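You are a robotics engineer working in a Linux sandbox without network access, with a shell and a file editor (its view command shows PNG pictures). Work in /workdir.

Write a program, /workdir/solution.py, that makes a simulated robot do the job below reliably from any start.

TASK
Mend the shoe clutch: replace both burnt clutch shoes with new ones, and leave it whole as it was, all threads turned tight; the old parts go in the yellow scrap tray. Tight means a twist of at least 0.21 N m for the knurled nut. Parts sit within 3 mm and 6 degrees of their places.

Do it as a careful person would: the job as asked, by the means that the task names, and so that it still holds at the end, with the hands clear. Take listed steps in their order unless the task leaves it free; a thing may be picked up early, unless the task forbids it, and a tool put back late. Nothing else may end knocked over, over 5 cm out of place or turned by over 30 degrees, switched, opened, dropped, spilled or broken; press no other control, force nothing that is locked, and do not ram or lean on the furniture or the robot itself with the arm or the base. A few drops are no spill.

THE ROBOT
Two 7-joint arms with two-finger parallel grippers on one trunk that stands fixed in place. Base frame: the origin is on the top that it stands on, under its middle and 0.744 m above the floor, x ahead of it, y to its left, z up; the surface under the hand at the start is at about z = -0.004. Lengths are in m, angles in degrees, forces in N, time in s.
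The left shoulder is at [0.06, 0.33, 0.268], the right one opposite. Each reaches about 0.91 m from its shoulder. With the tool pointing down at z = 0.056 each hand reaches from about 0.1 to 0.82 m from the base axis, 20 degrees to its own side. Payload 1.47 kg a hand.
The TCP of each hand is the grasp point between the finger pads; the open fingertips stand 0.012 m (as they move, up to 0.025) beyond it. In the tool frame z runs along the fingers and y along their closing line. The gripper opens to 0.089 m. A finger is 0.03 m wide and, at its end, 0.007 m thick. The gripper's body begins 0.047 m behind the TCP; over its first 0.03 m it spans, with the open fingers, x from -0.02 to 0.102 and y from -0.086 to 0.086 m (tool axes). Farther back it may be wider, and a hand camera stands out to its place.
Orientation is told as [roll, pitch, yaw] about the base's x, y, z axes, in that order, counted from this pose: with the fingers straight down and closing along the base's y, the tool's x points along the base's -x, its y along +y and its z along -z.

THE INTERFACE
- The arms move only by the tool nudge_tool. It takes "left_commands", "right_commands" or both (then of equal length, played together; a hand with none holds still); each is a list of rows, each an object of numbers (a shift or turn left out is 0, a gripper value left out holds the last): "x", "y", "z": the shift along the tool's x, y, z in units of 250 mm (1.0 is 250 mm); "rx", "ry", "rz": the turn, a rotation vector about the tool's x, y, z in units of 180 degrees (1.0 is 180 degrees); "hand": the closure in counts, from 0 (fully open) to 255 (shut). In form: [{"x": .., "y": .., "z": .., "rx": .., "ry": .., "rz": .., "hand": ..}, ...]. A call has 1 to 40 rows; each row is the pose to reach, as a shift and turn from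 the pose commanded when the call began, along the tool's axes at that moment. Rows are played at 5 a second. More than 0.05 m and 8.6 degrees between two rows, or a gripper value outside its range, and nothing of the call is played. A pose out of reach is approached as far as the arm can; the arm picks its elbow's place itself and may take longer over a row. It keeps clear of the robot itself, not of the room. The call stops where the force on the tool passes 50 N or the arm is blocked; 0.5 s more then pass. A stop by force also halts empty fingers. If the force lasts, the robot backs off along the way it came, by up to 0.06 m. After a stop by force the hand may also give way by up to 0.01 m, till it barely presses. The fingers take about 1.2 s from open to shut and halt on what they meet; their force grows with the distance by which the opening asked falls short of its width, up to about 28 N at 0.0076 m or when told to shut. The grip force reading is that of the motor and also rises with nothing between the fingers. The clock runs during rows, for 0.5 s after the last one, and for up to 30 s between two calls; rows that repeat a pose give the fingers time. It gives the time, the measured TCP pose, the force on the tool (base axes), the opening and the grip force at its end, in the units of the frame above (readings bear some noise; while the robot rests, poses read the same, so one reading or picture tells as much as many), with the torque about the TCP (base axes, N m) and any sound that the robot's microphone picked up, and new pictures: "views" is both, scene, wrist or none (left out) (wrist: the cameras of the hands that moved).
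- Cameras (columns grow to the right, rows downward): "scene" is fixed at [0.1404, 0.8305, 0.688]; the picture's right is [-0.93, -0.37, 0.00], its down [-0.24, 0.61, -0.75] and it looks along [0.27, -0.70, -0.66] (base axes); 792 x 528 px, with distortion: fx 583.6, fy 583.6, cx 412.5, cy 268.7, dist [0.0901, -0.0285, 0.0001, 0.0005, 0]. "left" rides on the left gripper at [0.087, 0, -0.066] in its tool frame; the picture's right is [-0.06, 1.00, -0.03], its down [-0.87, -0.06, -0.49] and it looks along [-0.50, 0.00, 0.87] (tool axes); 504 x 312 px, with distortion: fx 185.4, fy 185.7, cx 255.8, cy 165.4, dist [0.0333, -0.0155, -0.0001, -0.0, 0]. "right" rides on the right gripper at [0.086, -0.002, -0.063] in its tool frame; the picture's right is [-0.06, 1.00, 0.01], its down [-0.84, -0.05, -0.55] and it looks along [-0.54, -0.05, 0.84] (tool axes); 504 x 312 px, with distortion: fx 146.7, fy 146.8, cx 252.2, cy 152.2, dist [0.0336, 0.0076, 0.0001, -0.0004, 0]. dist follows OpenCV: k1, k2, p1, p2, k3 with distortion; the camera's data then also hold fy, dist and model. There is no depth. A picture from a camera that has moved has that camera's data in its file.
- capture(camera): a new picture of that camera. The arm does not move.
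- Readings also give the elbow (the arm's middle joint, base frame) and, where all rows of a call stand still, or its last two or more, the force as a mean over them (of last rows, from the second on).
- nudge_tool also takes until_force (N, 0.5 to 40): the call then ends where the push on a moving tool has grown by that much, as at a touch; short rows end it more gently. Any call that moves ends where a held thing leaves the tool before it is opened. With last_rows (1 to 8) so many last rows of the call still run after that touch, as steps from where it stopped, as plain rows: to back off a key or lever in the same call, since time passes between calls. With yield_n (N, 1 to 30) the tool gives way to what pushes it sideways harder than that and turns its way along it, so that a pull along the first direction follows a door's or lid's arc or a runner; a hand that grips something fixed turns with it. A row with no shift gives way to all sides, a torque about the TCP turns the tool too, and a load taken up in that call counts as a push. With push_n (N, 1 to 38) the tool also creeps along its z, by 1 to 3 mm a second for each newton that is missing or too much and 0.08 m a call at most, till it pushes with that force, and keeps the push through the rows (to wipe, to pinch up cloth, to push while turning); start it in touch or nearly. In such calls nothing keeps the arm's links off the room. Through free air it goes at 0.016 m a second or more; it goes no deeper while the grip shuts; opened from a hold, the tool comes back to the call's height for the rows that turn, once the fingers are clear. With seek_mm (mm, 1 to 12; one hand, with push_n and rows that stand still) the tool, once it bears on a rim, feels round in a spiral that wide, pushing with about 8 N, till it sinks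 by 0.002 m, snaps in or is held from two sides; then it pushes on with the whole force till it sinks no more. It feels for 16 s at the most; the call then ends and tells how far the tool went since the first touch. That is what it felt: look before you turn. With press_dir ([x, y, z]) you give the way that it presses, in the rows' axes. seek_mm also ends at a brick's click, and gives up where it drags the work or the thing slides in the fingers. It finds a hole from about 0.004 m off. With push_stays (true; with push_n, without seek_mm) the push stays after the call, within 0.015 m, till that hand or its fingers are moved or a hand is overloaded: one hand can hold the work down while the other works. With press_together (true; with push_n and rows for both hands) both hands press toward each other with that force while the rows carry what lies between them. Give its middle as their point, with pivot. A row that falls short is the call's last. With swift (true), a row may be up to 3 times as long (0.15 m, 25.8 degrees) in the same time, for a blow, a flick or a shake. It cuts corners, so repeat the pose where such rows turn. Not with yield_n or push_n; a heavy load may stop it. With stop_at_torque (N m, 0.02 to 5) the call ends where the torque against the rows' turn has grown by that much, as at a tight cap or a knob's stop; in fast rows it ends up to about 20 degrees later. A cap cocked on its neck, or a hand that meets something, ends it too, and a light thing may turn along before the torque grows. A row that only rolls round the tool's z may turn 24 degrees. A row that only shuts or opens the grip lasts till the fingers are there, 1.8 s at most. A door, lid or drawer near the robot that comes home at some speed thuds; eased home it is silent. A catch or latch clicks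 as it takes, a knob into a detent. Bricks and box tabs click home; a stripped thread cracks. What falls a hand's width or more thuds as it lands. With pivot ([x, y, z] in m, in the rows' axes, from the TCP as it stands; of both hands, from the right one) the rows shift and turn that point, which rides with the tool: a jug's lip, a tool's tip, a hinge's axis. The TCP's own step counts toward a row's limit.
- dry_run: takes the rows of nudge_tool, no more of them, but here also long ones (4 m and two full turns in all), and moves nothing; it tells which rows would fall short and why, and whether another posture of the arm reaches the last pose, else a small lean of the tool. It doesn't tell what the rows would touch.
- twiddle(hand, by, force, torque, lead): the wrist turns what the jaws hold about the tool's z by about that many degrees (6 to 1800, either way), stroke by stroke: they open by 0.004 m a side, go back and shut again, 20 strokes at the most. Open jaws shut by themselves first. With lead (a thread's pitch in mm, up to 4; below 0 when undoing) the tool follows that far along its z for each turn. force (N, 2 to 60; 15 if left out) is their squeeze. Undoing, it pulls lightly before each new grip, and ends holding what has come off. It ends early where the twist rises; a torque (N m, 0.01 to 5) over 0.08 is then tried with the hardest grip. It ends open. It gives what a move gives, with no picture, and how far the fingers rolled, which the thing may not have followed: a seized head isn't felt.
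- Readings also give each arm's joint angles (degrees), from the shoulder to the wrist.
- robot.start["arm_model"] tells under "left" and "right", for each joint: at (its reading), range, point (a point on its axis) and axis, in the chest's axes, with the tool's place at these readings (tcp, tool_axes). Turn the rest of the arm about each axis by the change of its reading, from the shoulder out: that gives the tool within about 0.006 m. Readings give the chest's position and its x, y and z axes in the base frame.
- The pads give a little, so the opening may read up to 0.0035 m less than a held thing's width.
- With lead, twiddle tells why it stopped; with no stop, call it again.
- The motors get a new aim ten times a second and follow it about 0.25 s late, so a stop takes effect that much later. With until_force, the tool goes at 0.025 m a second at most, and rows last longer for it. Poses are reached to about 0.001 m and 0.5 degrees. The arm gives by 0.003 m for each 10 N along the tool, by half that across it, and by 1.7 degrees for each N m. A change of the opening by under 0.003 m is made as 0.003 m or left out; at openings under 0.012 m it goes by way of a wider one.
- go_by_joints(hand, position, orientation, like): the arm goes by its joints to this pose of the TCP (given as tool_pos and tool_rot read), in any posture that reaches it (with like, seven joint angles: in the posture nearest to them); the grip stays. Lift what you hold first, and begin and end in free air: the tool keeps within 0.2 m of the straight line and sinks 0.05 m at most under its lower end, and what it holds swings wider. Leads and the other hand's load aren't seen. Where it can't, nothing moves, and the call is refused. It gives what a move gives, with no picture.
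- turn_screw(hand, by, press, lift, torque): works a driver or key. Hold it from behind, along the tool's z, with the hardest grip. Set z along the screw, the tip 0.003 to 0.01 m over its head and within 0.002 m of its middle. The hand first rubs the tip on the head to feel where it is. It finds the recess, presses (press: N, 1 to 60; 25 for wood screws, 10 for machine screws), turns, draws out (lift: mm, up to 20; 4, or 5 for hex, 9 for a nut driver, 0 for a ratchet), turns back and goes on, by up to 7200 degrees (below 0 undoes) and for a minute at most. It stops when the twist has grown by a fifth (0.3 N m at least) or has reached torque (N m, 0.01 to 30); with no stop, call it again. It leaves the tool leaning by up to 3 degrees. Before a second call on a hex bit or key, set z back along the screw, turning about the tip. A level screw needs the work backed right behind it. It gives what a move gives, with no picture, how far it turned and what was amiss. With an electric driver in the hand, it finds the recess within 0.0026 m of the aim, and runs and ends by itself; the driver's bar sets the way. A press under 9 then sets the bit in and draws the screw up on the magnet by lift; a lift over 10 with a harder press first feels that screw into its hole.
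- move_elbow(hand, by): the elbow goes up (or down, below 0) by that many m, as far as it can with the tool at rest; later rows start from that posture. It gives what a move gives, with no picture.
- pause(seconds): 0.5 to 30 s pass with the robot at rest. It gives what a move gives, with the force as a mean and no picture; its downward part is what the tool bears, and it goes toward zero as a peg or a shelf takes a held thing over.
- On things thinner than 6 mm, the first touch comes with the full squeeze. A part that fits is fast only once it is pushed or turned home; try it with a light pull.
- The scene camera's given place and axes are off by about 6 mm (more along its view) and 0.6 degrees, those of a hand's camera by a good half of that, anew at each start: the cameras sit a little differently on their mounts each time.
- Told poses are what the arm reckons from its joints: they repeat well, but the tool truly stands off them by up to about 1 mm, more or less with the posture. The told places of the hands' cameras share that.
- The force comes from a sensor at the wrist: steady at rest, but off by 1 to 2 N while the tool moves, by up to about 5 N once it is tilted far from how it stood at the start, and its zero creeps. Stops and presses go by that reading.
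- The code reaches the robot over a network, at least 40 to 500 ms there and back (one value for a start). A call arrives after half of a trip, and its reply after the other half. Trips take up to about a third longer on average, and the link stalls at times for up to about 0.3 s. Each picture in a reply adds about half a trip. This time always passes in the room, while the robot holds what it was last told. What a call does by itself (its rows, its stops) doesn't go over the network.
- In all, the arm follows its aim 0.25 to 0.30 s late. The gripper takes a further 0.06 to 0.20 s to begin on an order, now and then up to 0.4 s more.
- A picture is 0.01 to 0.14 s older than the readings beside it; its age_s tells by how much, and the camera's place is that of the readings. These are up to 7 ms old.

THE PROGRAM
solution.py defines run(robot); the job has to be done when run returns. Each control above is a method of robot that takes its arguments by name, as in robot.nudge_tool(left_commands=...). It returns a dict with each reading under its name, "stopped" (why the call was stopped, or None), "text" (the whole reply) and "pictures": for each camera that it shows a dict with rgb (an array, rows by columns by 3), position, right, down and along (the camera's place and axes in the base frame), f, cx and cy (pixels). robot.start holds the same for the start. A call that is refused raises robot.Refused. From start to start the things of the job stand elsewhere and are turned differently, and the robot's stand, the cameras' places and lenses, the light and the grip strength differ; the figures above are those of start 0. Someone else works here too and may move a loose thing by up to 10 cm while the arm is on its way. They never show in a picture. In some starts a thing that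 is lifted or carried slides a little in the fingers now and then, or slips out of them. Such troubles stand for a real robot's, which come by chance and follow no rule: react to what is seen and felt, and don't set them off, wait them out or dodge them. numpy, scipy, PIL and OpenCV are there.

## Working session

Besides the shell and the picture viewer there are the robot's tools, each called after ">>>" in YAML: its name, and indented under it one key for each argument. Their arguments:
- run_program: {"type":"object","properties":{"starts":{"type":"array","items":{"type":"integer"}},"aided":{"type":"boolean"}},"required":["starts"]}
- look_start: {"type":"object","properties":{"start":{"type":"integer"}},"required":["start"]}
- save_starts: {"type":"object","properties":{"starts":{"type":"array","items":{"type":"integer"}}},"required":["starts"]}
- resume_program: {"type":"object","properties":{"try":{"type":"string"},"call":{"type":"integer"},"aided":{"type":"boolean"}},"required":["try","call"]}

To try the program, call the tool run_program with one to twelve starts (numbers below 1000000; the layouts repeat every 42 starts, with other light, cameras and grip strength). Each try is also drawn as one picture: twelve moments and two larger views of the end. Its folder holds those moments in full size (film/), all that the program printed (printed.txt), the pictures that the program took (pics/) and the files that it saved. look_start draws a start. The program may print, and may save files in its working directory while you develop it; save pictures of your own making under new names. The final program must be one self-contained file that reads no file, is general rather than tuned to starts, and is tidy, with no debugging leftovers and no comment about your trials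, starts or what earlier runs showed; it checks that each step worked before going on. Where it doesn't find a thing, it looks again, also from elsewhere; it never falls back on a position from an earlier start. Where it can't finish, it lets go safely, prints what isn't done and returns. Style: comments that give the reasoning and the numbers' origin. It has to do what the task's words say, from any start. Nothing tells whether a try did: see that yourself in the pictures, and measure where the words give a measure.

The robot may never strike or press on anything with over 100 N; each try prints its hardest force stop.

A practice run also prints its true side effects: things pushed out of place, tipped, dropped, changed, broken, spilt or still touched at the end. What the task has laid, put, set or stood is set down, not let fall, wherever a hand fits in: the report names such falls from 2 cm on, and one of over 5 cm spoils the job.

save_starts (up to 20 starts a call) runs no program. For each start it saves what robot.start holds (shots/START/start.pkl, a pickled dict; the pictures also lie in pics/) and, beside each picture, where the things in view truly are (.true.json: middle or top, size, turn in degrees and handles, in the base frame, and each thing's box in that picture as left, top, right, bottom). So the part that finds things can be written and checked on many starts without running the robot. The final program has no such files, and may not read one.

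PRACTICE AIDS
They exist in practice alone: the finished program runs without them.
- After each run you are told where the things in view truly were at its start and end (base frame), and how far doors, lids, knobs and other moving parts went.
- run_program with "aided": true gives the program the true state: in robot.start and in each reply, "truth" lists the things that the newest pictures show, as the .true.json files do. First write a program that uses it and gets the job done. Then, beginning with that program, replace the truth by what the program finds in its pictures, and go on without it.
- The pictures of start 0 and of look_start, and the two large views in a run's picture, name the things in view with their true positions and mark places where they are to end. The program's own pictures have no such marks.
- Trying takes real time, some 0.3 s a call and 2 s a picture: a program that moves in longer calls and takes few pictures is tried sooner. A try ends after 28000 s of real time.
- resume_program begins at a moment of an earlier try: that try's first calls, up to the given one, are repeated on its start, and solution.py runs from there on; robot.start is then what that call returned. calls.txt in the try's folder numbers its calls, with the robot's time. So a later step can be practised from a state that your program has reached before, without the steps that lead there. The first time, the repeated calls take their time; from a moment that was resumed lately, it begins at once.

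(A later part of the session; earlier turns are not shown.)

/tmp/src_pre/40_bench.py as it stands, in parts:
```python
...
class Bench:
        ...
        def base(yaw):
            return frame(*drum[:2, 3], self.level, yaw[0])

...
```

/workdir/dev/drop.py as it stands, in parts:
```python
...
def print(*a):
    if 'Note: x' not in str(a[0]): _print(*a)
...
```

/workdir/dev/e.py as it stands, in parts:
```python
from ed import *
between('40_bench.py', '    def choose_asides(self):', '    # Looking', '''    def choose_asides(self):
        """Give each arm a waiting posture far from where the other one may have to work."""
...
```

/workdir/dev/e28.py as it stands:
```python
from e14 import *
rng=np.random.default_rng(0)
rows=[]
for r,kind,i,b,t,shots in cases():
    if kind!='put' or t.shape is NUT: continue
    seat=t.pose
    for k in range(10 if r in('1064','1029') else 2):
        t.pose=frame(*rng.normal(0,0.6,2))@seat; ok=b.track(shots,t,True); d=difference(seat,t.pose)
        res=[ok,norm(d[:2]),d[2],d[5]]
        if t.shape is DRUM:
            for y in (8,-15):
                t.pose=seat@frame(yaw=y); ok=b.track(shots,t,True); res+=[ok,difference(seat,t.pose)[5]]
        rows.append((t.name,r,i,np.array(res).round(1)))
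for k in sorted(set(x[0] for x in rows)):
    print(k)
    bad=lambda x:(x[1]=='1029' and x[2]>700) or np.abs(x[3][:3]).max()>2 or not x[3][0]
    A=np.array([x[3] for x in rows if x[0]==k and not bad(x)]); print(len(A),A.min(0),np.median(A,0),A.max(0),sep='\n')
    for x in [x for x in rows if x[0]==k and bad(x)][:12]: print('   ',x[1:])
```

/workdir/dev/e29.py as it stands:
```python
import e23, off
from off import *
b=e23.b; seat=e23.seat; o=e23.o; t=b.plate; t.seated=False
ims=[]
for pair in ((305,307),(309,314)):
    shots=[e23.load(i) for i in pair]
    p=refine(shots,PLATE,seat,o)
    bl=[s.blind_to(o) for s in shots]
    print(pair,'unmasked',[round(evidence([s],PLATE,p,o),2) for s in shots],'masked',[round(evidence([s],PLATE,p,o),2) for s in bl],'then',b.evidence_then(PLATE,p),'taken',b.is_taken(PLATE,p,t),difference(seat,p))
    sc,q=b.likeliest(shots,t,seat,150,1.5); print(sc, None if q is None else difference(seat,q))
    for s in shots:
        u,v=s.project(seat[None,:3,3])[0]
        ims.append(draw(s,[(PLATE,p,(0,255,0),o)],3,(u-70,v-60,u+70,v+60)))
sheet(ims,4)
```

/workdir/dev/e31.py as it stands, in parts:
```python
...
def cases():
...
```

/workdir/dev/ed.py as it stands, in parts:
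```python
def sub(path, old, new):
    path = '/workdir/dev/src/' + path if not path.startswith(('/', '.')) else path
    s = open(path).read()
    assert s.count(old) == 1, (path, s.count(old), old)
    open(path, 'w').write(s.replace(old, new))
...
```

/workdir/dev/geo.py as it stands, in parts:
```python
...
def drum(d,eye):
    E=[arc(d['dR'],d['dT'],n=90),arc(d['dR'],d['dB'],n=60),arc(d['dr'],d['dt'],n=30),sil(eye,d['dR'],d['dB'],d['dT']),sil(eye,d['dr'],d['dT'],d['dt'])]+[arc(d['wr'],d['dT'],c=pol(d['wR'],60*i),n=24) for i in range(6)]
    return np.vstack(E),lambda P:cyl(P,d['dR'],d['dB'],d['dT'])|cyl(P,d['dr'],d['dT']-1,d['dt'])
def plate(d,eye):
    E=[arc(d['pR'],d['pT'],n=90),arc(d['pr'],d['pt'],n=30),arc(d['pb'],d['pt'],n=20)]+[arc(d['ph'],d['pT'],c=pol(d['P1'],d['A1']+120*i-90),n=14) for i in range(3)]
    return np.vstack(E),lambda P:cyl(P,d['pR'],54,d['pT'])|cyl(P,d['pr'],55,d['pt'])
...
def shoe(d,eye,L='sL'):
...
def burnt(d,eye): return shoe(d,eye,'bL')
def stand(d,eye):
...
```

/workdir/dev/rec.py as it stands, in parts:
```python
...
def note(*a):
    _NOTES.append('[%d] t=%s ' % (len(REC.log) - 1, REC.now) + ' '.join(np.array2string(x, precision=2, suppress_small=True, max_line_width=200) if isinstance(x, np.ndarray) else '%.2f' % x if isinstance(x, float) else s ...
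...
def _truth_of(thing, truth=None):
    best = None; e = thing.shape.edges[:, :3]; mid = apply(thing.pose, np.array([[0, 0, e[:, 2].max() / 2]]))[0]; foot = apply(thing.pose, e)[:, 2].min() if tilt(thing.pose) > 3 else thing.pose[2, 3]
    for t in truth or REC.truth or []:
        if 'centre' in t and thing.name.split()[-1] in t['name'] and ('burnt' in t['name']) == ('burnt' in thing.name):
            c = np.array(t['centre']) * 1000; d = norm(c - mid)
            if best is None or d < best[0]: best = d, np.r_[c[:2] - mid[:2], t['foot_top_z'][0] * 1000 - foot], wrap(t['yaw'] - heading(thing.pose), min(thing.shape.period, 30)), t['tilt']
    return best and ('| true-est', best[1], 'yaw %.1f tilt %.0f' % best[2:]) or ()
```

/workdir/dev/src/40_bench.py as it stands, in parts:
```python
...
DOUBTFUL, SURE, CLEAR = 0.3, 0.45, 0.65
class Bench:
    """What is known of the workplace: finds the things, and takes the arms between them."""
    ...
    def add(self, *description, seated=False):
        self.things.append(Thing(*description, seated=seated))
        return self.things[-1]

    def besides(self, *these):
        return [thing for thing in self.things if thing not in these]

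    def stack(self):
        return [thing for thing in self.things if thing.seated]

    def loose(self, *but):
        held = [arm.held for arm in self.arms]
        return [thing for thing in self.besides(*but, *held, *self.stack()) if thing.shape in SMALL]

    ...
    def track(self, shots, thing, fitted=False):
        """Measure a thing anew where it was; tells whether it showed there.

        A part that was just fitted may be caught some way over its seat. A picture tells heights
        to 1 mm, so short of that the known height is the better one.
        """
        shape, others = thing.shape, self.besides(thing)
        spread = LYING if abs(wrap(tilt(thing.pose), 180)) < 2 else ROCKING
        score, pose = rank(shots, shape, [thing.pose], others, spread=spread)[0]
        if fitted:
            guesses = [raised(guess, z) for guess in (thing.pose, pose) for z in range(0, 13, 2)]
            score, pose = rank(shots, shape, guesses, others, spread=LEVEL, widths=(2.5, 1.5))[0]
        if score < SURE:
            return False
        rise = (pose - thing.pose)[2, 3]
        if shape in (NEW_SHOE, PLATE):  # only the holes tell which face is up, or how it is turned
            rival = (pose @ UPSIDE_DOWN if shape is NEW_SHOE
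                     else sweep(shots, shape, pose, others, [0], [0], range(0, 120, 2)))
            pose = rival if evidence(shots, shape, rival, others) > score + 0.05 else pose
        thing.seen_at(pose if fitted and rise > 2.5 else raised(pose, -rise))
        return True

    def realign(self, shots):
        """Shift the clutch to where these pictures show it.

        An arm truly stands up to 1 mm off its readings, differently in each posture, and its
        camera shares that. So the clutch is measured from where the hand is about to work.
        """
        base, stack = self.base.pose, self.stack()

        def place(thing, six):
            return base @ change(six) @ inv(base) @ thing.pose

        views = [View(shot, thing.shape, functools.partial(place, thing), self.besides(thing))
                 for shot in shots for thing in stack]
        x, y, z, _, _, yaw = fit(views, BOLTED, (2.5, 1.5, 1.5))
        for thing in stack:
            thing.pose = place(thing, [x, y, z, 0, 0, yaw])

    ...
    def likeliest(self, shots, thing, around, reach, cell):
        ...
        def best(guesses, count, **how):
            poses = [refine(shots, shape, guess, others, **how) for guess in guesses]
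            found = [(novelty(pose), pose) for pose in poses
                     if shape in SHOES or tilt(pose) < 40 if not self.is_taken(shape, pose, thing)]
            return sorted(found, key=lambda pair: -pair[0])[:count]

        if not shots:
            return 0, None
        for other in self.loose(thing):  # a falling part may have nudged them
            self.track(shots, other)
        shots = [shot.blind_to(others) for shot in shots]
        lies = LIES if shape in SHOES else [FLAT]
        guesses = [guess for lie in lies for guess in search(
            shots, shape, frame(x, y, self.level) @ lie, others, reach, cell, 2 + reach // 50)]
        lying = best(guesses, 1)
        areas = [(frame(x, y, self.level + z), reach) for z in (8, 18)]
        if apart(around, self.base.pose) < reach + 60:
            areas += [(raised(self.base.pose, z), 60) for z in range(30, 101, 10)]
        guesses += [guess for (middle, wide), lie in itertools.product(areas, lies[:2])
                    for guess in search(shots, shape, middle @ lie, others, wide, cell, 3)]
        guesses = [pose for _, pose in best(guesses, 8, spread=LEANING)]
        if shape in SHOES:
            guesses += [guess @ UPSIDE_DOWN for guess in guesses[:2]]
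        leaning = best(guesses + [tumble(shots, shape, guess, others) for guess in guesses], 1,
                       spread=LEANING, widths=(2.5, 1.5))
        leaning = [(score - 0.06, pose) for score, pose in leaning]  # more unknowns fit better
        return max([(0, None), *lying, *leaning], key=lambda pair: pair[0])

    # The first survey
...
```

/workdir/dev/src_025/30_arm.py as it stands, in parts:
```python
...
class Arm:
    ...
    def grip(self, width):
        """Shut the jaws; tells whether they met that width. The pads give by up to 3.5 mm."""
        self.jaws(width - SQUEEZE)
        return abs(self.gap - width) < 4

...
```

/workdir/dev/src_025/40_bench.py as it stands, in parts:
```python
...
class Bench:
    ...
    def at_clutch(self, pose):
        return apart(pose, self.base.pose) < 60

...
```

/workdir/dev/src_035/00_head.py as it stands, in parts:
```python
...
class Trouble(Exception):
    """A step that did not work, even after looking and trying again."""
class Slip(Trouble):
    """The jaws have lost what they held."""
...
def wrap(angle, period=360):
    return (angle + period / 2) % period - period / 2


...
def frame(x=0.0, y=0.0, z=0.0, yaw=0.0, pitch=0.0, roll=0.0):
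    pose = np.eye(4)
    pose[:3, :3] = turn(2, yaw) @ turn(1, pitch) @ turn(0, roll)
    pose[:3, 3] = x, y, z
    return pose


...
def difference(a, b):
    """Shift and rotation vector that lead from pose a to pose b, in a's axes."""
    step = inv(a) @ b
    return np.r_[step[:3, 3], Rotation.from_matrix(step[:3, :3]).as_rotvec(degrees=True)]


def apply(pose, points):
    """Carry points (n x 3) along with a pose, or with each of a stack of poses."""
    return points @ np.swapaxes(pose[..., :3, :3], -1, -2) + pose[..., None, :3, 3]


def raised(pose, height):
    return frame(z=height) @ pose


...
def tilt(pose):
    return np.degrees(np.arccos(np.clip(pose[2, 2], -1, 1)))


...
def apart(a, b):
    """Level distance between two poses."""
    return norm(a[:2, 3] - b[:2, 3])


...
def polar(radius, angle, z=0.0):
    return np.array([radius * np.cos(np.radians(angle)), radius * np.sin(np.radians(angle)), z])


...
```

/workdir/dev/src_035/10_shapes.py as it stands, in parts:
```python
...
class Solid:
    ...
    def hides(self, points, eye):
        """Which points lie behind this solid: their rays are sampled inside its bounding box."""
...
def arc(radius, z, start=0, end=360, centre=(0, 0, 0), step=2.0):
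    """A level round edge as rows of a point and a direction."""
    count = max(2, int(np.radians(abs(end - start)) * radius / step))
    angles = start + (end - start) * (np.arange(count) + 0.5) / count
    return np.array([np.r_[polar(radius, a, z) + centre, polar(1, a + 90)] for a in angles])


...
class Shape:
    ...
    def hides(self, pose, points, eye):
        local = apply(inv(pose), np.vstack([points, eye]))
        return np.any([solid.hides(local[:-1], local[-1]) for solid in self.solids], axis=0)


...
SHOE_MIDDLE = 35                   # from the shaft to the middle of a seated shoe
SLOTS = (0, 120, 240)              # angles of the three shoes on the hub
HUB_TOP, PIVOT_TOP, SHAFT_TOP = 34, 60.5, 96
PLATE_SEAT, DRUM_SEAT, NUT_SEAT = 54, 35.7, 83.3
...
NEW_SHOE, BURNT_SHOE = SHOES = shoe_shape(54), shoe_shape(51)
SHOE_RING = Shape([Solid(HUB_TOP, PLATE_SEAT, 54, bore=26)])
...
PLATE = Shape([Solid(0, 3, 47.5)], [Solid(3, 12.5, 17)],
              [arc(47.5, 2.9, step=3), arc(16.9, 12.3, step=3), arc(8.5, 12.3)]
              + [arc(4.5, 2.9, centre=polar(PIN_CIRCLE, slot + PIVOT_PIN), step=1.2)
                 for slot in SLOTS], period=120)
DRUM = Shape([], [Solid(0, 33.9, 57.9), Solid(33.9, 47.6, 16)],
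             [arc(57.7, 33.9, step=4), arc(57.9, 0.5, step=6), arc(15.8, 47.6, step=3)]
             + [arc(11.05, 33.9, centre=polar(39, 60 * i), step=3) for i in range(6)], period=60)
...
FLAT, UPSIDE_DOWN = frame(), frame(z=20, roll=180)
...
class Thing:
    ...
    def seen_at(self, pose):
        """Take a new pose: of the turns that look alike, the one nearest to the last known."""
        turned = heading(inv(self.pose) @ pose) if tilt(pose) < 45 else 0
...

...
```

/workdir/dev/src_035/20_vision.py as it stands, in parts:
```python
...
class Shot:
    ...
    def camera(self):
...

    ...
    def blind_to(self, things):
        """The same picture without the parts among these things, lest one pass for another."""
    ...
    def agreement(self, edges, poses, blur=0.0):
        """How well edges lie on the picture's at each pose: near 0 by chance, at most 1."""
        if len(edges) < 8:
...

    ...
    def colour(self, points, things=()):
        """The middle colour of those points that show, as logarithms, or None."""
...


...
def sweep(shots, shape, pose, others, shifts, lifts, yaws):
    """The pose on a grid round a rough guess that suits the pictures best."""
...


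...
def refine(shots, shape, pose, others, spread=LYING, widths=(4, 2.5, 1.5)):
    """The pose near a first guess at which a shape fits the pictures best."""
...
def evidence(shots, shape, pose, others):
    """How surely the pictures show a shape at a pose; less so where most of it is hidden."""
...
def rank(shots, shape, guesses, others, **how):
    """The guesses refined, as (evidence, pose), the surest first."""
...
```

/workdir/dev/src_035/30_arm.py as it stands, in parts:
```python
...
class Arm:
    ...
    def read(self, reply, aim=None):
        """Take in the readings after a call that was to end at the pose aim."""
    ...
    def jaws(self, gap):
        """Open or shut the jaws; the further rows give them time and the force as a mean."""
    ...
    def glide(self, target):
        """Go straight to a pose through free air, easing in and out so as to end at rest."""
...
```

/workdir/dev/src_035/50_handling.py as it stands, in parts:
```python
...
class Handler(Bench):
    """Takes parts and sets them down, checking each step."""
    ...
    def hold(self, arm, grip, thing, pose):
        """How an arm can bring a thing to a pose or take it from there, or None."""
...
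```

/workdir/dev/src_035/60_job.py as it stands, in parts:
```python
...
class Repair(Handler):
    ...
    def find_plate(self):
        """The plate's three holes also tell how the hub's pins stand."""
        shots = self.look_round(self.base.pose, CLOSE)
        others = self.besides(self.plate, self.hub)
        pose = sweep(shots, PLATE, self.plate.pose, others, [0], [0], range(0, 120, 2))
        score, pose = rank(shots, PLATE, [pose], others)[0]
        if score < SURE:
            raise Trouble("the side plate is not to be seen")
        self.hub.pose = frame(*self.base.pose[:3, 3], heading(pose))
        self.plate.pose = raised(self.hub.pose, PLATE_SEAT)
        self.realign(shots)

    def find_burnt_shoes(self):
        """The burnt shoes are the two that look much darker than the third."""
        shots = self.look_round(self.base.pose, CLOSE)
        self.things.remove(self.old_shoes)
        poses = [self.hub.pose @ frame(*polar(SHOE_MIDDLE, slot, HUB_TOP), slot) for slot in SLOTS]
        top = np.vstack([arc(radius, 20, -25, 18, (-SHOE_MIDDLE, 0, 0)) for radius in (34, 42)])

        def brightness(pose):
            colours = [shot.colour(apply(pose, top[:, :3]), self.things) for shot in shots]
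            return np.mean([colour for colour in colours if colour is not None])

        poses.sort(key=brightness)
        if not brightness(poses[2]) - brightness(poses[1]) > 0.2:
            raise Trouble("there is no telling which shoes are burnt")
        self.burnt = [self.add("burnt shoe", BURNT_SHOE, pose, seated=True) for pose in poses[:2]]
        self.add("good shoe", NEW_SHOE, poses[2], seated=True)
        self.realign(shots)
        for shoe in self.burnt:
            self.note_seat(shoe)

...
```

```bash
cd /workdir/dev && export OMP_NUM_THREADS=1; python3 - <<'E'
from ed import sub
sub('40_bench.py','''        for other in self.loose(thing):  # a falling part may have nudged them
            self.track(shots, other)
        shots = [shot.blind_to(others) for shot in shots]
''','''        for other in self.loose(thing):  # a falling part may have nudged them
            self.track(shots, other)
        threaded = [self.over_shoes(shots, others)] if shape is PLATE else []
        shots = [shot.blind_to(others) for shot in shots]
''')
sub('40_bench.py','''        return max([(0, None), *lying, *leaning], key=lambda pair: pair[0])
''','''        return max([(0, None), *lying, *leaning, *threaded], key=lambda pair: pair[0])

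    def over_shoes(self, shots, others):
        """The side plate on the shaft, lying on the shoes or on their pins, as (evidence, pose).

        There its rim and its holes look like theirs, so it has to cover their other edges.
        """
        seat, lifts = raised(self.base.pose, PLATE_SEAT), (0, PIVOT_TOP - PLATE_SEAT)
        guesses = [sweep(shots, PLATE, seat, others, [0], [z], range(0, 120, 2)) for z in lifts]
        score, pose = rank(shots, PLATE, guesses, others, widths=(2.5, 1.5))[0]
        showing = count = 0
        for shot, part in itertools.product(shots, self.stack()):
            edges, _ = shot.edges(part.shape, part.pose, others)
            under = edges[PLATE.hides(pose, apply(part.pose, edges[:, :3]), shot.camera[:3, 3])]
            showing += len(under) * shot.agreement(under, [part.pose])[0]
            count += len(under)
        return score - showing / max(count, 1), pose
''')
sub('60_job.py','''        self.plate.pose = raised(self.hub.pose, PLATE_SEAT)
        self.realign(shots)
''','''        self.plate.pose = raised(self.hub.pose, PLATE_SEAT)
        self.realign(shots)
        self.things.remove(self.old_shoes)
        poses = [self.hub.pose @ frame(*polar(SHOE_MIDDLE, slot, HUB_TOP), slot) for slot in SLOTS]
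        self.burnt = [self.add("burnt shoe", BURNT_SHOE, pose, seated=True) for pose in poses]
''')
sub('60_job.py','''        """The plate's three holes also tell how the hub's pins stand."""''','''        """The plate's three holes also tell how the hub's pins stand, and with them the shoes."""''')
sub('60_job.py','''        self.things.remove(self.old_shoes)
        poses = [self.hub.pose @ frame(*polar(SHOE_MIDDLE, slot, HUB_TOP), slot) for slot in SLOTS]
        top = np.vstack([arc(radius, 20, -25, 18, (-SHOE_MIDDLE, 0, 0)) for radius in (34, 42)])

        def brightness(pose):
            colours = [shot.colour(apply(pose, top[:, :3]), self.things) for shot in shots]
            return np.mean([colour for colour in colours if colour is not None])

        poses.sort(key=brightness)
        if not brightness(poses[2]) - brightness(poses[1]) > 0.2:
            raise Trouble("there is no telling which shoes are burnt")
        self.burnt = [self.add("burnt shoe", BURNT_SHOE, pose, seated=True) for pose in poses[:2]]
        self.add("good shoe", NEW_SHOE, poses[2], seated=True)
''','''        top = np.vstack([arc(radius, 20, -25, 18, (-SHOE_MIDDLE, 0, 0)) for radius in (34, 42)])

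        def brightness(shoe):
            colours = [shot.colour(apply(shoe.pose, top[:, :3]), self.things) for shot in shots]
            return np.mean([colour for colour in colours if colour is not None])

        *self.burnt, good = sorted(self.burnt, key=brightness)
        if not brightness(good) - brightness(self.burnt[1]) > 0.2:
            raise Trouble("there is no telling which shoes are burnt")
        good.name, good.shape = "good shoe", NEW_SHOE
''')
E
cat > e32.py <<'E'
from e31 import *
rows=collections.defaultdict(list)
for r,names,i,b,shot in cases():
    if b.drum.seated or b.nut.seated: continue
    shoes=[t for t in b.things if t.shape in SHOES and t.seated]; ring=[t for t in b.things if t.shape is SHOE_RING]
    if ring:
        b.things.remove(ring[0]); shoes=[b.add('s',BURNT_SHOE,b.hub.pose@frame(*polar(SHOE_MIDDLE,s,HUB_TOP),s),seated=True) for s in SLOTS]
    elif 'find_burnt_shoes' in names:
        for t in shoes: t.shape=BURNT_SHOE
    if len(shoes)<3: continue
    k=('on' if b.plate.seated else 'off', shoes[0].shape is BURNT_SHOE); b.plate.seated=False; o=b.besides(b.plate)
    sc,p=b.over_shoes([shot],o); d=difference(raised(b.hub.pose,PLATE_SEAT),p)
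    rows[k].append([sc,evidence([shot.blind_to(o)],PLATE,p,o),norm(d[:2]),d[2],wrap(d[5],120)])
for k in sorted(rows):
    A=np.array(rows[k]); print(k,len(A)); print(np.percentile(A,[0,10,50,90,100],axis=0).T)
import e14
for r,kind,i,b,t,shots in e14.cases():
    if r=='1029' and t.shape is PLATE: t.seated=False; sc,p=b.over_shoes(shots,b.besides(t)); print(sc,difference(t.pose,p))
E
python3 e32.py; python3 e29.py
```

```text
('off', False) 13
[[ -0.25  -0.23  -0.14  -0.11  -0.11]
 [  0.     0.01   0.05   0.09   0.11]
 [  0.28   1.16   2.39   3.01   3.27]
 [ -0.16   0.03   0.16   0.24   0.27]
 [-50.26 -50.2  -49.75   0.08   0.39]]
('off', True) 44
[[ -0.44  -0.27  -0.14  -0.09  -0.07]
 [ -0.02   0.09   0.18   0.3    0.34]
 [  0.19   0.37   0.84   2.39   2.98]
 [ -0.12   0.02   0.16   0.25   0.33]
 [-50.5  -50.09 -49.87  -0.12  37.13]]
('on', False) 13
[[ 0.57  0.58  0.61  0.7   0.71]
 [ 0.16  0.23  0.27  0.3   0.32]
 [ 0.07  0.21  0.49  0.59  0.78]
 [-0.16 -0.08  0.11  0.2   0.25]
 [-0.42 -0.41 -0.09  0.31  0.68]]
('on', True) 39
[[ 0.52  0.57  0.65  0.74  0.77]
 [ 0.3   0.36  0.42  0.45  0.47]
 [ 0.02  0.06  0.28  0.43  0.59]
 [-0.14 -0.02  0.11  0.21  0.28]
 [-0.54 -0.22 -0.06  0.15  0.27]]
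0.7386154137292922 [ 0.68  0.21  6.34  0.   -0.   13.66]Traceback (most recent call last):
  File "/workdir/dev/e29.py", line 1, in <module>
    import e23, off
  File "/workdir/dev/e23.py", line 11, in <module>
    for n,f in b.steps(): f()
                          ~^^
  File "/workdir/dev/src/60_job.py", line 244, in <lambda>
    ("take off the side plate", lambda: self.park(self.plate)),
                                        ~~~~~~~~~^^^^^^^^^^^^
  File "/workdir/dev/src/60_job.py", line 159, in park
    self.move(thing, lambda: self.free_spots(thing))
    ~~~~~~~~~^^^^^^^^^^^^^^^^^^^^^^^^^^^^^^^^^^^^^^^
  File "/workdir/dev/src/50_handling.py", line 211, in move
    elif self.reach(pick, thing) and self.deliver(pick, thing, goal) and goal is targets:
         ~~~~~~~~~~^^^^^^^^^^^^^
  File "/workdir/dev/src/50_handling.py", line 257, in reach
    if not self.travel(arm, hold.postures):
           ~~~~~~~~~~~^^^^^^^^^^^^^^^^^^^^
  File "/workdir/dev/src/40_bench.py", line 86, in travel
    if legs and (aside is other.joints or self.travel(other, [aside], turns - 1)):
                                          ~~~~~~~~~~~^^^^^^^^^^^^^^^^^^^^^^^^^^^
  File "/workdir/dev/src/40_bench.py", line 86, in travel
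    if legs and (aside is other.joints or self.travel(other, [aside], turns - 1)):
                                          ~~~~~~~~~~~^^^^^^^^^^^^^^^^^^^^^^^^^^^
  File "/workdir/dev/src/40_bench.py", line 87, in travel
    return self._drive(arm, legs)
           ~~~~~~~~~~~^^^^^^^^^^^
  File "/workdir/dev/src/40_bench.py", line 102, in _drive
    refused = not arm.swing(route[0])
                  ~~~~~~~~~^^^^^^^^^^
  File "/workdir/dev/src/30_arm.py", line 203, in swing
    reply = self.robot.go_by_joints(hand=self.side, position=(tool[:3, 3] / 1000).tolist(),
                                    orientation=angles.tolist(), like=joints.tolist())
  File "/workdir/dev/off.py", line 77, in call
    if s.i >= len(s.L) or s.L[s.i][0] != name: raise s.End(f'{s.i} {name}')
                                               ^^^^^^^^^^^^^^^^^^^^^^^^^^^^
off.Replay.End: 132 go_by_joints
```

```bash
cd /workdir/dev && cat drop.py; cat rec.py; cat src/30_arm.py | sed -n 1,230p
```

```text
# ---- practice only: drop parts on purpose, to try the recovery ----
import pickle as _pk
_SH = {v: k for k, v in list(globals().items()) if isinstance(v, Shape)}
class _Drops: rng = None; due = None; count = 0; shots = []
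_bring = Handler.bring
def _dropping(s, hold, targets):
    arm, thing, rng = hold.arm, hold.arm.held, _Drops.rng
    if _Drops.due is thing:
        _Drops.due = None; lean = thing.shape in LIES
        for _ in range(40):
            r = rng.uniform(*RADII[lean]); z = rng.uniform(40, 100) if r > 115 else 125
            p = s.base.pose @ frame(*polar(r, rng.uniform(0, 360), z), rng.uniform(0, 360), lean * rng.choice([-1, 1]) * rng.uniform(*PITCHES), lean * rng.uniform(-10, 10))
            c = s.room(arm, 88, (thing.shape, arm.in_hand)).choose([(0, [p @ inv(arm.in_hand)])], arm.joints)
            if c and c.cost < 150 and s.travel(arm, c.postures):
                arm.held = None; arm.jaws(hold.grip.opening); note('DROPPED', thing.name, r, z, tilt(p))
                raise Slip('x')
    return _bring(s, hold, targets)
Handler.bring = _dropping
_likeliest = Bench.likeliest
def _lk(s, shots, thing, *a):
    _Drops.shots.append((shots, a)); r = _likeliest(s, shots, thing, *a)
    note('likeliest', thing.name, a[1], float(r[0]), *((r[1][:3, 3], 'tilt %.0f' % tilt(r[1])) if r[1] is not None else ())); return r
Bench.likeliest = _lk
_find = Bench.find_again
def _fa(s, thing):
    _Drops.shots = mine = []; t0 = _time.process_time()
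    known = [(t.name, _SH.get(t.shape), t.pose, t.seated, t is thing) for t in s.things if t.shape in _SH]
    ok = _find(s, thing); cpu = _time.process_time() - t0; truth = list(REC.truth)
    def slim(x): return dict(x.data), x.arm.camera_error, [(p.name, p.pose, (p.shape.centres, p.shape.radii) if isinstance(p.shape, Balls) else None) for p in x.robot_parts], x.arm.gap
    _pk.dump(dict(known=known, level=s.level, rounds=[([slim(x) for x in sh], a) for sh, a in mine], extra=[], truth=truth, found=thing.pose, ok=ok), open('drop_%02d.pkl' % _Drops.count, 'wb'))
    note('FOUND', _Drops.count, thing.name, ok, len(mine), 'z %.0f tilt %.0f xz %.1f cpu %.0f' % (thing.pose[2, 3] - s.level, tilt(thing.pose), thing.pose[2, 0], cpu), *_truth_of(thing, truth)); _Drops.count += 1
    return ok
Bench.find_again = _fa
_print = print
def print(*a):
    if 'Note: x' not in str(a[0]): _print(*a)
def _trial(s, thing):
    if getattr(thing, 'lost', 0): return
    _Drops.due = thing; t = REC.now; note('TRIAL', thing.name)
    try:
        s.move(thing, lambda: s.free_spots(thing)); note('DONE', thing.name, '%.0f s' % (REC.now - t), *_truth_of(thing))
    except Trouble as e:
        note('FAILED', e, *_truth_of(thing)); thing.lost = 1; s.clear_hands(); s.failed, s.sought = [], []
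def _steps(s):
    _Drops.rng = np.random.default_rng(int(1e4 * abs(s.robot.start['left_tool_pos'][0] * 7 + s.robot.start['right_tool_pos'][1])) + SALT)
    def trials():
        for _ in range(ROUNDS):
            for thing in (s.nut, *s.spares): _trial(s, thing)
    return [('a', s.prepare), ('b', s.undo_nut), ('c', trials), ('d', lambda: getattr(s.nut, 'lost', 0) or s.do_up_nut())]
Repair.steps = _steps
SALT, ROUNDS, PITCHES, RADII = 1, 2, (45, 72), ((0, 150), (110, 190))


# ---- practice only: record every call for replay ----
import pickle as _pickle, time as _time, traceback as _tb
_NOTES = []
def note(*a):
    _NOTES.append('[%d] t=%s ' % (len(REC.log) - 1, REC.now) + ' '.join(np.array2string(x, precision=2, suppress_small=True, max_line_width=200) if isinstance(x, np.ndarray) else '%.2f' % x if isinstance(x, float) else str(x) for x in a))
class _Rec:
    def __init__(s, robot):
        s._r = robot; s.start = robot.start; s.Refused = robot.Refused; s.truth = {}; s.now = 0
        s.log = [('start', {}, s._slim(robot.start))]
    def _slim(s, r):
        r = dict(r); s.now = r.get('time_s', s.now)
        r['pictures'] = {k: {a: b for a, b in p.items() if a != 'rgb'} for k, p in (r.get('pictures') or {}).items()}
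        if r.get('truth'): s.truth = r['truth']
        return r
    def __getattr__(s, name):
        f = getattr(s._r, name)
        def call(**kw):
            try: r = f(**kw)
            except s.Refused as e:
                s.log.append((name, kw, str(e))); note('REFUSED', name, e); raise
            s.log.append((name, kw, s._slim(r)))
            odd = [l for l in r['text'].split('\n') if not l.startswith(('left_', 'right_', 'chest', 'time_s', 'taken', 'pictures', 'head pan')) and 'joints allow' not in l and 'by as much as was asked' not in l]
            if odd and name not in ('dry_run', 'capture'): note(name, ' | '.join(odd)[:260])
            return r
        return call
_run = run
def run(robot):
    global REC
    REC = _Rec(robot); t = _time.process_time()
    try: _run(REC)
    except Exception: note(_tb.format_exc()); print(_tb.format_exc()[-400:])
    finally:
        note('cpu %.0f s' % (_time.process_time() - t))
        _pickle.dump(REC.log, open('log.pkl', 'wb')); open('notes.txt', 'w').write('\n'.join(_NOTES) + '\n')
def _spy(cls, name, tell):
    f = getattr(cls, name)
    def g(self, *a, **k):
        pre = tell(self, None, None, *a, **k); r = f(self, *a, **k); tell(self, pre, [r], *a, **k); return r
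    setattr(cls, name, g)
def _t_realign(s, pre, r, shots):
    if r is None: return s.base.pose
    note('realign', shots[0].arm.side, (s.base.pose - pre)[:3, 3], heading(s.base.pose) - heading(pre), '->', s.base.pose[:3, 3])
def _t_inhand(s, pre, r, shot):
    a = shot.arm
    if r is None: return a.in_hand
    note('in hand', a.held.name, difference(np.eye(4), a.in_hand @ inv(pre)), 'ev', float(evidence([shot], a.held.shape, a.held.pose, s.besides(a.held))), 'gap', a.gap, *_truth_of(a.held))
def _t_track(s, pre, r, shots, thing, *a, **k):
    if r is None: return thing.pose
    note('track', thing.name, r[0], difference(pre, thing.pose)[[0, 1, 2, 5]], 'ev', float(evidence(shots, thing.shape, thing.pose, s.besides(thing))), *_truth_of(thing))
def _t_play(s, pre, r, rows, gap=None, **k):
    if r is not None: note('  play', s.side, len(rows), np.asarray(rows[-1], float), gap, k, '-> z', s.tool[2, 3], 'gap', s.gap, 'F', s.force, 'T', float(s.twist), 'j7', s.joints[6], 'STOP' if s.stopped else '')
def _t_lower(s, pre, r, arm, target, *a, **k):
    if r is not None: note('lower', arm.held.name, r[0], difference(target, arm.held.pose), *_truth_of(arm.held))
def _t_reach(s, pre, r, hold, thing):
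    note('REACH' if r is None else 'reached %s' % r[0], thing.name, hold.arm.side, 'cost', float(hold.cost), thing.pose[:3, 3])
def _t_bring(s, pre, r, hold, targets):
    if r is not None: note('BROUGHT', r[0].pose[:3, 3], heading(r[0].pose), 'tilt', tilt(r[0].pose)) if r[0] is not None else note('NOT brought')
for _c, _n, _t in ((Bench, 'realign', _t_realign), (Handler, 'measure_in_hand', _t_inhand), (Bench, 'track', _t_track), (Arm, 'play', _t_play), (Handler, 'lower', _t_lower), (Handler, 'reach', _t_reach), (Handler, 'bring', _t_bring)): _spy(_c, _n, _t)
def _truth_of(thing, truth=None):
    best = None; e = thing.shape.edges[:, :3]; mid = apply(thing.pose, np.array([[0, 0, e[:, 2].max() / 2]]))[0]; foot = apply(thing.pose, e)[:, 2].min() if tilt(thing.pose) > 3 else thing.pose[2, 3]
    for t in truth or REC.truth or []:
        if 'centre' in t and thing.name.split()[-1] in t['name'] and ('burnt' in t['name']) == ('burnt' in thing.name):
            c = np.array(t['centre']) * 1000; d = norm(c - mid)
            if best is None or d < best[0]: best = d, np.r_[c[:2] - mid[:2], t['foot_top_z'][0] * 1000 - foot], wrap(t['yaw'] - heading(thing.pose), min(thing.shape.period, 30)), t['tilt']
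    return best and ('| true-est', best[1], 'yaw %.1f tilt %.0f' % best[2:]) or ()
# --------------------------------------------------------------------------------- arms

# The arm's build, read off robot.start["arm_model"]: the joints turn about z, y, z, y, z, y, z
# in turn, and these vectors lead from the shoulder to the elbow, the wrist and the TCP.
UPPER_ARM, FOREARM, HAND = np.array([[52.5, 0, 293], [-77.5, 0, 342.5], [-76, 0, 246.8]])
# Within these angles the elbow stays up and the wrist unflipped, so that a straight move of
# the joints leads from any such posture to any other without folding the arm onto itself.
EASY_LOW, EASY_HIGH = np.array([[-175, -80, -80, 0, -100, -5, -175],
                                [175, 118, 80, 181, 100, 150, 175]])
COLUMN = 74         # how far the robot's own guard keeps the hand from a shoulder's upright axis
MARGIN = 12         # free room wanted round everything on the way between two places
GIVE = 0.15         # mm that the arm yields to a newton across the tool

# Balls (x, y, z, radius) over the right arm's housings; the left arm is its mirror image.
SHOULDER_BALLS = np.array([[0, 75, 0, 58], [0, 70, 95, 58], [0, 0, 100, 58], [0, 0, 200, 66]])
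FOREARM_BALLS = np.array([[0, 0, 0, 56], [0, -70, 0, 56], [-77, -65, 0, 56], [-77, 0, 0, 56],
                          [-77, 0, 70, 50], [-77, 0, 140, 50], [-77, -10, 205, 50],
                          [-77, -35, 275, 52]])
WRIST_BALLS = np.array([[0, 0, 0, 48], [0, -50, 0, 46], [-10, 0, -45, 50]])

# The camera mast between the arms: foot, neck, bracket and the pole that leans back.
MAST = Thing("mast", Shape([Solid(-15, 55, 52), Solid(55, 125, 38),
                            Solid(100, 135, 28, (55, 0), at=frame(x=-32)),
                            Solid(0, 800, 20, at=frame(x=-22, z=120, pitch=-12))]))


@functools.lru_cache(maxsize=None)
def hand_balls(gap):
    """Balls (x, y, z, radius) that cover the hand: the first ten the fingers, then the rest."""
    tip, half = fingertips(gap), gap / 2
    finger = [(x, half + 3.5, tip - 4.5, 4.5) for x in (-11, 0, 11)]
    finger += [(x, half + 7, tip - 20, 8) for x in (-8, 8)]
    knuckle = [(0, half + 9, tip - 40, 15), (0, half + 24, tip - 62, 18),
               (0, half / 2 + 28, -70, 20), (0, 14, -108, 42)]
    mirrored = [(x, side * y, z, r) for x, y, z, r in finger + knuckle for side in (1, -1)]
    camera = [(90, 0, -70, 26), (60, 0, -105, 22), (-42, 0, -95, 24)]
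    return np.array(mirrored + camera + [(0, 0, z, 48) for z in (-150, -190, -230, -270)])


class Arm:
    """One arm: its readings, its kinematics and its calls to the robot."""

    def __init__(self, robot, side):
        self.robot, self.side = robot, side
        model = robot.start["arm_model"][side]
        self.shoulder = (np.array(robot.start["chest position"]) + model["point"][0]) * 1000
        self.signs = np.where(np.arange(7) % 2, 1, np.sign(model["axis"][0][2]))
        self.low, self.high = np.clip(np.array(model["range"], float).T, EASY_LOW, EASY_HIGH)
        x, y, z = self.shoulder
        foot = [Solid(-15, z + 55, COLUMN), Solid(-15, 3, half=(88, 66), at=frame(x=-15))]
        self.column = Thing("column", Shape(foot), frame(x, y))
        self.core = Thing("arm", Shape([Solid(z, z + 330, 80)]), frame(x, y))  # never quite free
        self.other = None                # the other arm
        self.camera_error = np.eye(4)    # from the camera's told pose to its true one
        self.held = self.in_hand = None  # the thing in the jaws, and its pose in the tool frame
        self.asked = OPEN                # the opening that the jaws were last asked for
        self.asides = []                 # for some headings, postures in which it can wait
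        self.read(robot.start)
        self.tare()

    def read(self, reply, aim=None):
        """Take in the readings after a call that was to end at the pose aim."""
        def value(name):
            return np.array(reply[f"{self.side}_{name}"], float)

        self.tool = frame(*value("tool_pos") * 1000, *value("tool_rot")[::-1]) @ DOWN
        self.joints, self.gap = value("joint angles"), round(float(value("finger_gap")) * 1000, 1)
        self.force = value("wrist_force")
        self.twist = -value("torque") @ self.tool[:3, 2]  # what the hand exerts round its axis
        self.stopped = reply.get("stopped")
        # Rows count from the commanded pose, which a stop or a row out of reach sets back.
        reached = aim is not None and not self.stopped and alike(aim, self.tool, 5, 3)
        self.aim = aim if reached else self.tool
        if self.held:
            self.held.pose = self.tool @ self.in_hand
            if self.gap < self.asked + 1.2 or "left the tool" in str(self.stopped):
                lost, self.held = self.held, None
                raise Slip(f"the {lost.name} slipped out of the fingers")
        elif self.other and self.other.held:  # a load may also slip while its arm waits
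            self.other.read(reply, self.other.aim)

    def tare(self):
        """Note the readings of a hand that touches nothing: their zero creeps."""
        self.free_force, self.free_twist = self.force, self.twist

    def carry(self, thing, in_hand):
        self.held, self.in_hand = thing, in_hand
        thing.pose, thing.seated = self.tool @ in_hand, False

    # Kinematics

    def postures(self, pose, last_joint):
        """Joint angles for a tool pose, one row for each angle of the last joint; NaN if none.

        With that joint fixed the wrist's place is known. Its distance from the shoulder gives
        the elbow's angle, its direction joints 5 and 6, and what is left the shoulder's three.
        """
        last = last_joint * self.signs[6]
        wrist = pose[:3, :3] @ turn(2, -last - 180)
        reach = (pose[:3, 3] - self.shoulder) @ wrist - HAND  # shoulder to wrist, wrist's axes
        upper, fore = norm(UPPER_ARM), norm(FOREARM)
        found = []
        with np.errstate(invalid="ignore"):
            bend = np.arccos(((reach ** 2).sum(1) - upper ** 2 - fore ** 2) / (2 * upper * fore))
            q4 = np.degrees(bend + np.arcsin(UPPER_ARM[0] / upper) - np.arcsin(FOREARM[0] / fore))
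            same = turn(1, -q4) @ UPPER_ARM + FOREARM  # the same reach in the forearm's axes
            swing = np.arccos(same[:, 2] / np.hypot(reach[:, 0], reach[:, 2]))
            for flip in (1, -1):
                q6 = np.degrees(flip * swing - np.arctan2(reach[:, 0], reach[:, 2]))
                x, y, _ = np.einsum("nij,nj->in", turn(1, q6), reach)
                q5 = np.degrees(np.arctan2(0, same[:, 0]) - np.arctan2(y, x))
                rest = wrist @ turn(1, -q6) @ turn(2, -q5) @ turn(1, -q4)
                over = np.where(rest[:, 2, 0] > 0, -1, 1)  # the way that keeps joint 3 within 90
                shoulder = np.degrees([np.arctan2(over * rest[:, 1, 2], over * rest[:, 0, 2]),
                                       over * np.arccos(rest[:, 2, 2]),
                                       np.arctan2(over * rest[:, 2, 1], -over * rest[:, 2, 0])])
                found.append(np.stack([*shoulder, q4, wrap(q5), wrap(q6), last], 1))
        return np.where(np.abs(found[0][:, 4:5]) < np.abs(found[1][:, 4:5]), *found) * self.signs

    def strain(self, joints):
        """How awkward postures are: elbow swung aside or joints near their ends (inf beyond)."""
        room = np.nan_to_num(np.minimum(joints - self.low, self.high - joints))
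        tight = np.clip(np.array([20, 15, 20, 12, 22, 15, 20]) - room, 0, None).sum(-1)
        stretched = np.clip(50 - joints[..., 3], 0, None)  # the elbow is straight at 23 degrees
        cost = 0.5 * np.abs(joints[..., 2]) + 0.3 * np.abs(joints[..., 4]) + 4 * (tight + stretched)
        return np.where((room.min(-1) > 4) & (stretched < 15), cost, np.inf)

    def skeleton(self, joints):
        """The tool's poses, and the balls over the arm from the shoulder to the wrist."""
        q = np.moveaxis(np.asarray(joints) * self.signs, -1, 0)
        shoulder_axes = turn(2, q[0]) @ turn(1, q[1])
        upper_axes = shoulder_axes @ turn(2, q[2])
        fore_axes = upper_axes @ turn(1, q[3])
        wrist_axes = fore_axes @ turn(2, q[4]) @ turn(1, q[5])
        elbow = self.shoulder + upper_axes @ UPPER_ARM
        wrist = elbow + fore_axes @ FOREARM
        tool = np.zeros(wrist.shape[:-1] + (4, 4))
        tool[..., :3, :3], tool[..., 3, 3] = wrist_axes @ turn(2, q[6] + 180), 1
        tool[..., :3, 3] = wrist + wrist_axes @ HAND
        parts = ((self.shoulder, shoulder_axes, SHOULDER_BALLS), (elbow, fore_axes, FOREARM_BALLS),
                 (wrist, wrist_axes, WRIST_BALLS))
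        mirror = [1, self.signs[0], 1]
        centres = [joint[..., None, :] + balls[:, :3] * mirror @ axes.swapaxes(-1, -2)
                   for joint, axes, balls in parts]
        return tool, np.concatenate(centres, -2), np.concatenate([part[2][:, 3] for part in parts])

    def hand(self):
        return Thing("hand", hand_shape(self.gap), self.tool)

    def limbs(self, joints, with_hand=True):
        """The arm in a posture, for the other arm to avoid or for pictures to leave out."""
        tool, centres, radii = self.skeleton(joints)
        hand = hand_balls(round(self.gap))[:None if with_hand else 0]
        balls = np.c_[np.vstack([centres, apply(tool, hand[:, :3])]), np.r_[radii, hand[:, 3] + 25]]
        return Thing("arm", Balls(balls))

    # Calls

    def play(self, rows, gap=None, **options):
        """Play rows, each a shift and turn from the commanded pose, maybe with a new opening."""
        scaled = np.asarray(rows, float) / [250, 250, 250, 180, 180, 180]
        commands = [dict(zip(("x", "y", "z", "rx", "ry", "rz"), row)) for row in scaled.tolist()]
        if gap is not None:
            self.asked = min(gap, OPEN)
            commands[0]["hand"] = round(255 * (1 - self.asked / OPEN))
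        reply = self.robot.nudge_tool(**{f"{self.side}_commands": commands}, **options)
        self.read(reply, None if "push_n" in options else self.aim @ change(rows[-1]))

    def jaws(self, gap):
        """Open or shut the jaws; the further rows give them time and the force as a mean."""
        self.play(np.zeros((3, 6)), gap)

    def glide(self, target):
        """Go straight to a pose through free air, easing in and out so as to end at rest."""
        six = difference(self.aim, target)
        count = int(np.clip(np.ceil(max(norm(six[:3]) / 20, norm(six[3:]) / 5)), 1, 38))
        shares = (1 - np.cos(np.linspace(0, np.pi, count + 1)[1:])) / 2
        self.play([share * six for share in [*shares, 1]])

    def feel(self, target, force, slow=0.0):
        """Go straight toward a pose; tells whether a push of that force ended it early.

        A stop takes 0.25 s, so the last (slow) mm are crept at 7.5 mm/s: a touch there
        overshoots by 2 mm, or 6 N.
        """
        six = difference(self.aim, target)
        length = max(norm(six[:3]), norm(six[3:]), 0.1)
        left = np.r_[np.arange(0, slow, 1.5), np.arange(slow, length, max(5, length / 16))]
        self.play([six * (1 - way / length) for way in left[left < length][::-1]],
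                  until_force=force)
        return bool(self.stopped)

    def rise(self, height, force):
        """Feel the way straight up till the tool is at that height, unless it is there."""
        if height > self.aim[2, 3] + 1:
            self.feel(raised(self.aim, height - self.aim[2, 3]), force)

    def swing(self, joints):
        """Go to a posture by the joints; tells whether the robot took the call."""
        tool = self.skeleton(joints)[0]
        angles = Rotation.from_matrix((tool @ DOWN)[:3, :3]).as_euler("xyz", degrees=True)
        try:
            reply = self.robot.go_by_joints(hand=self.side, position=(tool[:3, 3] / 1000).tolist(),
                                            orientation=angles.tolist(), like=joints.tolist())
        except self.robot.Refused:
            return False
        self.read(reply, tool)
        if self.stopped:
            raise Trouble(f"the {self.side} arm was stopped on its way: {self.stopped}")
        return True

    def seek(self):
        """Feel round for the hole or pin on whose rim the held thing bears."""
        self.play(np.zeros((3, 6)), push_n=8, seek_mm=3)

    def roll(self, angle, rise, step=22, **options):
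        """Rise a little and roll the hand round its axis; the last rows bring it to rest."""
        angles = np.linspace(0, angle, int(np.ceil(abs(angle) / step)) + 1)
        self.play([[0, 0, -rise, 0, 0, part] for part in [*angles, *[angle] * 3]], **options)

    def give_way(self):
        """Step aside as far as the arm is bent by a level push; tells the step."""
        step = np.r_[GIVE * (self.force - self.free_force)[:2], 0]
        if norm(step) > 0.4:
            self.glide(frame(*step) @ self.aim)
        return step


Choice = namedtuple("Choice", "cost index postures")
```

```bash
cd /workdir/dev && export OMP_NUM_THREADS=1; python3 - <<'E'
from ed import sub
sub('40_bench.py','''        if shape in (NEW_SHOE, PLATE):  # only the holes tell which face is up, or how it is turned
            rival = (pose @ UPSIDE_DOWN if shape is NEW_SHOE
                     else sweep(shots, shape, pose, others, [0], [0], range(0, 120, 2)))
''','''        if shape in (NEW_SHOE, PLATE, DRUM):  # only the holes tell the upper face, or the turn
            rival = (pose @ UPSIDE_DOWN if shape is NEW_SHOE
                     else sweep(shots, shape, pose, others, [0], [0], range(0, shape.period, 2)))
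''')
E
python3 e28.py | uniq | head -5
cat > drop2.py <<'E'
# ---- practice only: let parts go over their seats, to try the recovery ----
class _Drops: rng = None; done = set(); when = {}
def _maybe(s, hold, phase):
    arm, thing = hold.arm, hold.arm.held
    if _Drops.rng is None: _Drops.rng = np.random.default_rng(int(1e4 * abs(s.robot.start['left_tool_pos'][0] * 7 + s.robot.start['right_tool_pos'][1])))
    rng = _Drops.rng
    if thing and thing.name in WHICH and s.at_clutch(thing.pose) and thing.name not in _Drops.done:
        if _Drops.when.setdefault(thing.name, rng.choice(WHICH[thing.name])) != phase: return
        _Drops.done.add(thing.name); yaw = rng.choice([0, 0, 10, -15]) * (thing.shape not in SHOES); down = rng.choice([0, 15, 30])
        arm.glide(raised(arm.aim, -down) @ frame(yaw=yaw))
        arm.held = None; arm.jaws(hold.grip.opening); note('DROPPED', thing.name, phase, yaw, down)
        raise Slip('x')
_lift, _lower = Handler.lift, Handler.lower
def _l(s, hold, thing):
    r = _lift(s, hold, thing)
    if r: _maybe(s, hold, 'lift')
    return r
Handler.lift = _l
_bring = Handler.bring
def _b(s, hold, targets):
    r = _bring(s, hold, targets)
    if r: _maybe(s, hold, 'put')
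    return r
Handler.bring = _b
_likeliest = Bench.likeliest
def _lk(s, shots, thing, *a):
    r = _likeliest(s, shots, thing, *a)
    note('likeliest', thing.name, a[1], float(r[0]), *((r[1][:3, 3], 'tilt %.0f' % tilt(r[1])) if r[1] is not None else ())); return r
Bench.likeliest = _lk
_find = Bench.find_again
def _fa(s, thing):
    ok = _find(s, thing)
    note('FOUND', thing.name, ok, 'r %.0f z %.0f tilt %.0f' % (apart(thing.pose, s.base.pose), thing.pose[2, 3] - s.level, tilt(thing.pose)), *_truth_of(thing))
    return ok
Bench.find_again = _fa
_print = print
def print(*a):
    if 'Note: x' not in str(a[0]): _print(*a)
WHICH = {'side plate': ['lift', 'put'], 'drum': ['lift', 'put']}
E
cd .. && dev/build.sh dev/drop2.py dev/rec.py
```

```text
drum
88
[  1.    0.1   0.   -0.5   1.   -0.5   0.  -15. ]
[ 1.   0.4  0.   0.1  1.   0.   1.  -1.3]
[1.  1.  0.  0.5 1.  0.6 1.  0.6]
2267 lines
```

```bash
cd /workdir/dev && export OMP_NUM_THREADS=1; cat > e33.py <<'E'
from e14 import *
A=[]
for r,kind,i,b,t,shots in cases():
    if kind!='put' or t.shape is not DRUM or r=='1029': continue
    seat=t.pose; row=[]
    for y in (0,4,8,-12,-15,22,-28):
        t.pose=seat@frame(yaw=y); ok=b.track(shots,t,True); row.append(wrap(difference(seat,t.pose)[5],60) if ok else 99)
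    A.append(row)
A=np.abs(A); print(np.percentile(A,[50,90,100],axis=0), (A>3).sum(0), len(A))
E
python3 e33.py; python3 - <<'E'
from ed import sub
sub('40_bench.py','''            rival = (pose @ UPSIDE_DOWN if shape is NEW_SHOE
                     else sweep(shots, shape, pose, others, [0], [0], range(0, shape.period, 2)))
''','''            yaws = range(0, shape.period, 2)
            rival = pose @ UPSIDE_DOWN if shape is NEW_SHOE else refine(
                shots, shape, sweep(shots, shape, pose, others, [0], [0], yaws), others)
''')
E
python3 e33.py; python3 e28.py | uniq | head -14
```

```text
[[ 0.19  0.18  0.19  0.43 50.26  0.63  0.57]
 [ 0.35  0.38  0.4   1.48 99.   99.   99.  ]
 [ 0.51  0.5   0.63 99.   99.   99.   99.  ]] [ 0  0  0  1 18 12  5] 36
[[ 0.19  0.18  0.19  0.2  49.66  0.25  0.21]
 [ 0.35  0.38  0.4   1.22 99.   99.   99.  ]
 [ 0.51  0.5   0.63 99.   99.   99.   99.  ]] [ 0  0  0  1 18 12  5] 36
drum
88
[  1.    0.1   0.   -0.5   1.   -0.5   0.  -15. ]
[ 1.    0.4   0.    0.1   1.    0.    1.   -0.15]
[1.  1.  0.  0.5 1.  0.6 1.  0.3]
    ('1029', 814, array([ 1. ,  0.5,  5. , -0.5,  1. , -0.5,  1. , -0.5]))
new shoe
128
[ 1.   0.1  0.  -1.4]
[ 1.   0.5  0.  -0.1]
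[1.  1.  0.  0.7]
side plate
74
[ 1.   0.1  0.  -0.4]
```

```bash
cd /workdir/dev && export OMP_NUM_THREADS=1; python3 - <<'E'
import re
p='src/40_bench.py'; s=open(p).read()
a=s.index('        if score < SURE:\n            return False\n        rise ='); b=s.index('    def realign')
s=s[:a]+'''        rise = (pose - thing.pose)[2, 3]
        if shape in (NEW_SHOE, PLATE, DRUM):  # only the holes tell the upper face, or the turn
            rival = (pose @ UPSIDE_DOWN if shape is NEW_SHOE
                     else sweep(shots, shape, pose, others, [0], [0], range(0, shape.period, 2)))
            score, pose = max((score, pose), (evidence(shots, shape, rival, others) - 0.05, rival),
                              key=lambda pair: pair[0])
        if score > SURE:
            thing.seen_at(pose if fitted and rise > 2.5 else raised(pose, -rise))
        return score > SURE

'''+s[b:]
open(p,'w').write(s)
E
sed -n '/def track/,/def realign/p' src/40_bench.py; python3 e33.py; python3 e28.py | uniq | head -18; cd ..; dev/build.sh dev/drop2.py dev/rec.py
```

```text
    def track(self, shots, thing, fitted=False):
        """Measure a thing anew where it was; tells whether it showed there.

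        A part that was just fitted may be caught some way over its seat. A picture tells heights
        to 1 mm, so short of that the known height is the better one.
        """
        shape, others = thing.shape, self.besides(thing)
        spread = LYING if abs(wrap(tilt(thing.pose), 180)) < 2 else ROCKING
        score, pose = rank(shots, shape, [thing.pose], others, spread=spread)[0]
        if fitted:
            guesses = [raised(guess, z) for guess in (thing.pose, pose) for z in range(0, 13, 2)]
            score, pose = rank(shots, shape, guesses, others, spread=LEVEL, widths=(2.5, 1.5))[0]
        rise = (pose - thing.pose)[2, 3]
        if shape in (NEW_SHOE, PLATE, DRUM):  # only the holes tell the upper face, or the turn
            rival = (pose @ UPSIDE_DOWN if shape is NEW_SHOE
                     else sweep(shots, shape, pose, others, [0], [0], range(0, shape.period, 2)))
            score, pose = max((score, pose), (evidence(shots, shape, rival, others) - 0.05, rival),
                              key=lambda pair: pair[0])
        if score > SURE:
            thing.seen_at(pose if fitted and rise > 2.5 else raised(pose, -rise))
        return score > SURE

    def realign(self, shots):
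[[0.19 0.18 0.19 0.43 0.48 0.47 0.5 ]
 [0.35 0.38 0.4  1.22 1.2  0.78 0.85]
 [0.51 0.5  0.63 2.48 1.52 1.63 1.48]] [0 0 0 0 0 0 0] 36
drum
88
[ 1.   0.1  0.  -0.5  1.  -0.5  1.  -1.5]
[1.  0.4 0.  0.1 1.  0.  1.  0. ]
[1.  1.  0.  0.5 1.  0.6 1.  0.9]
    ('1029', 814, array([ 1. ,  0.5,  5. , -0.5,  1. , -0.5,  1. , -1. ]))
new shoe
128
[ 1.   0.1  0.  -1.4]
[ 1.   0.5  0.  -0.1]
[1.  1.  0.  0.7]
side plate
74
[ 1.   0.1  0.  -0.4]
[1.  0.6 0.  0. ]
[1.  1.4 0.  0.6]
    ('1029', 717, array([ 1. ,  0.6,  6. , 12.9]))
    ('1029', 717, array([ 1. ,  0.6,  6.2, 12.9]))
2267 lines
```

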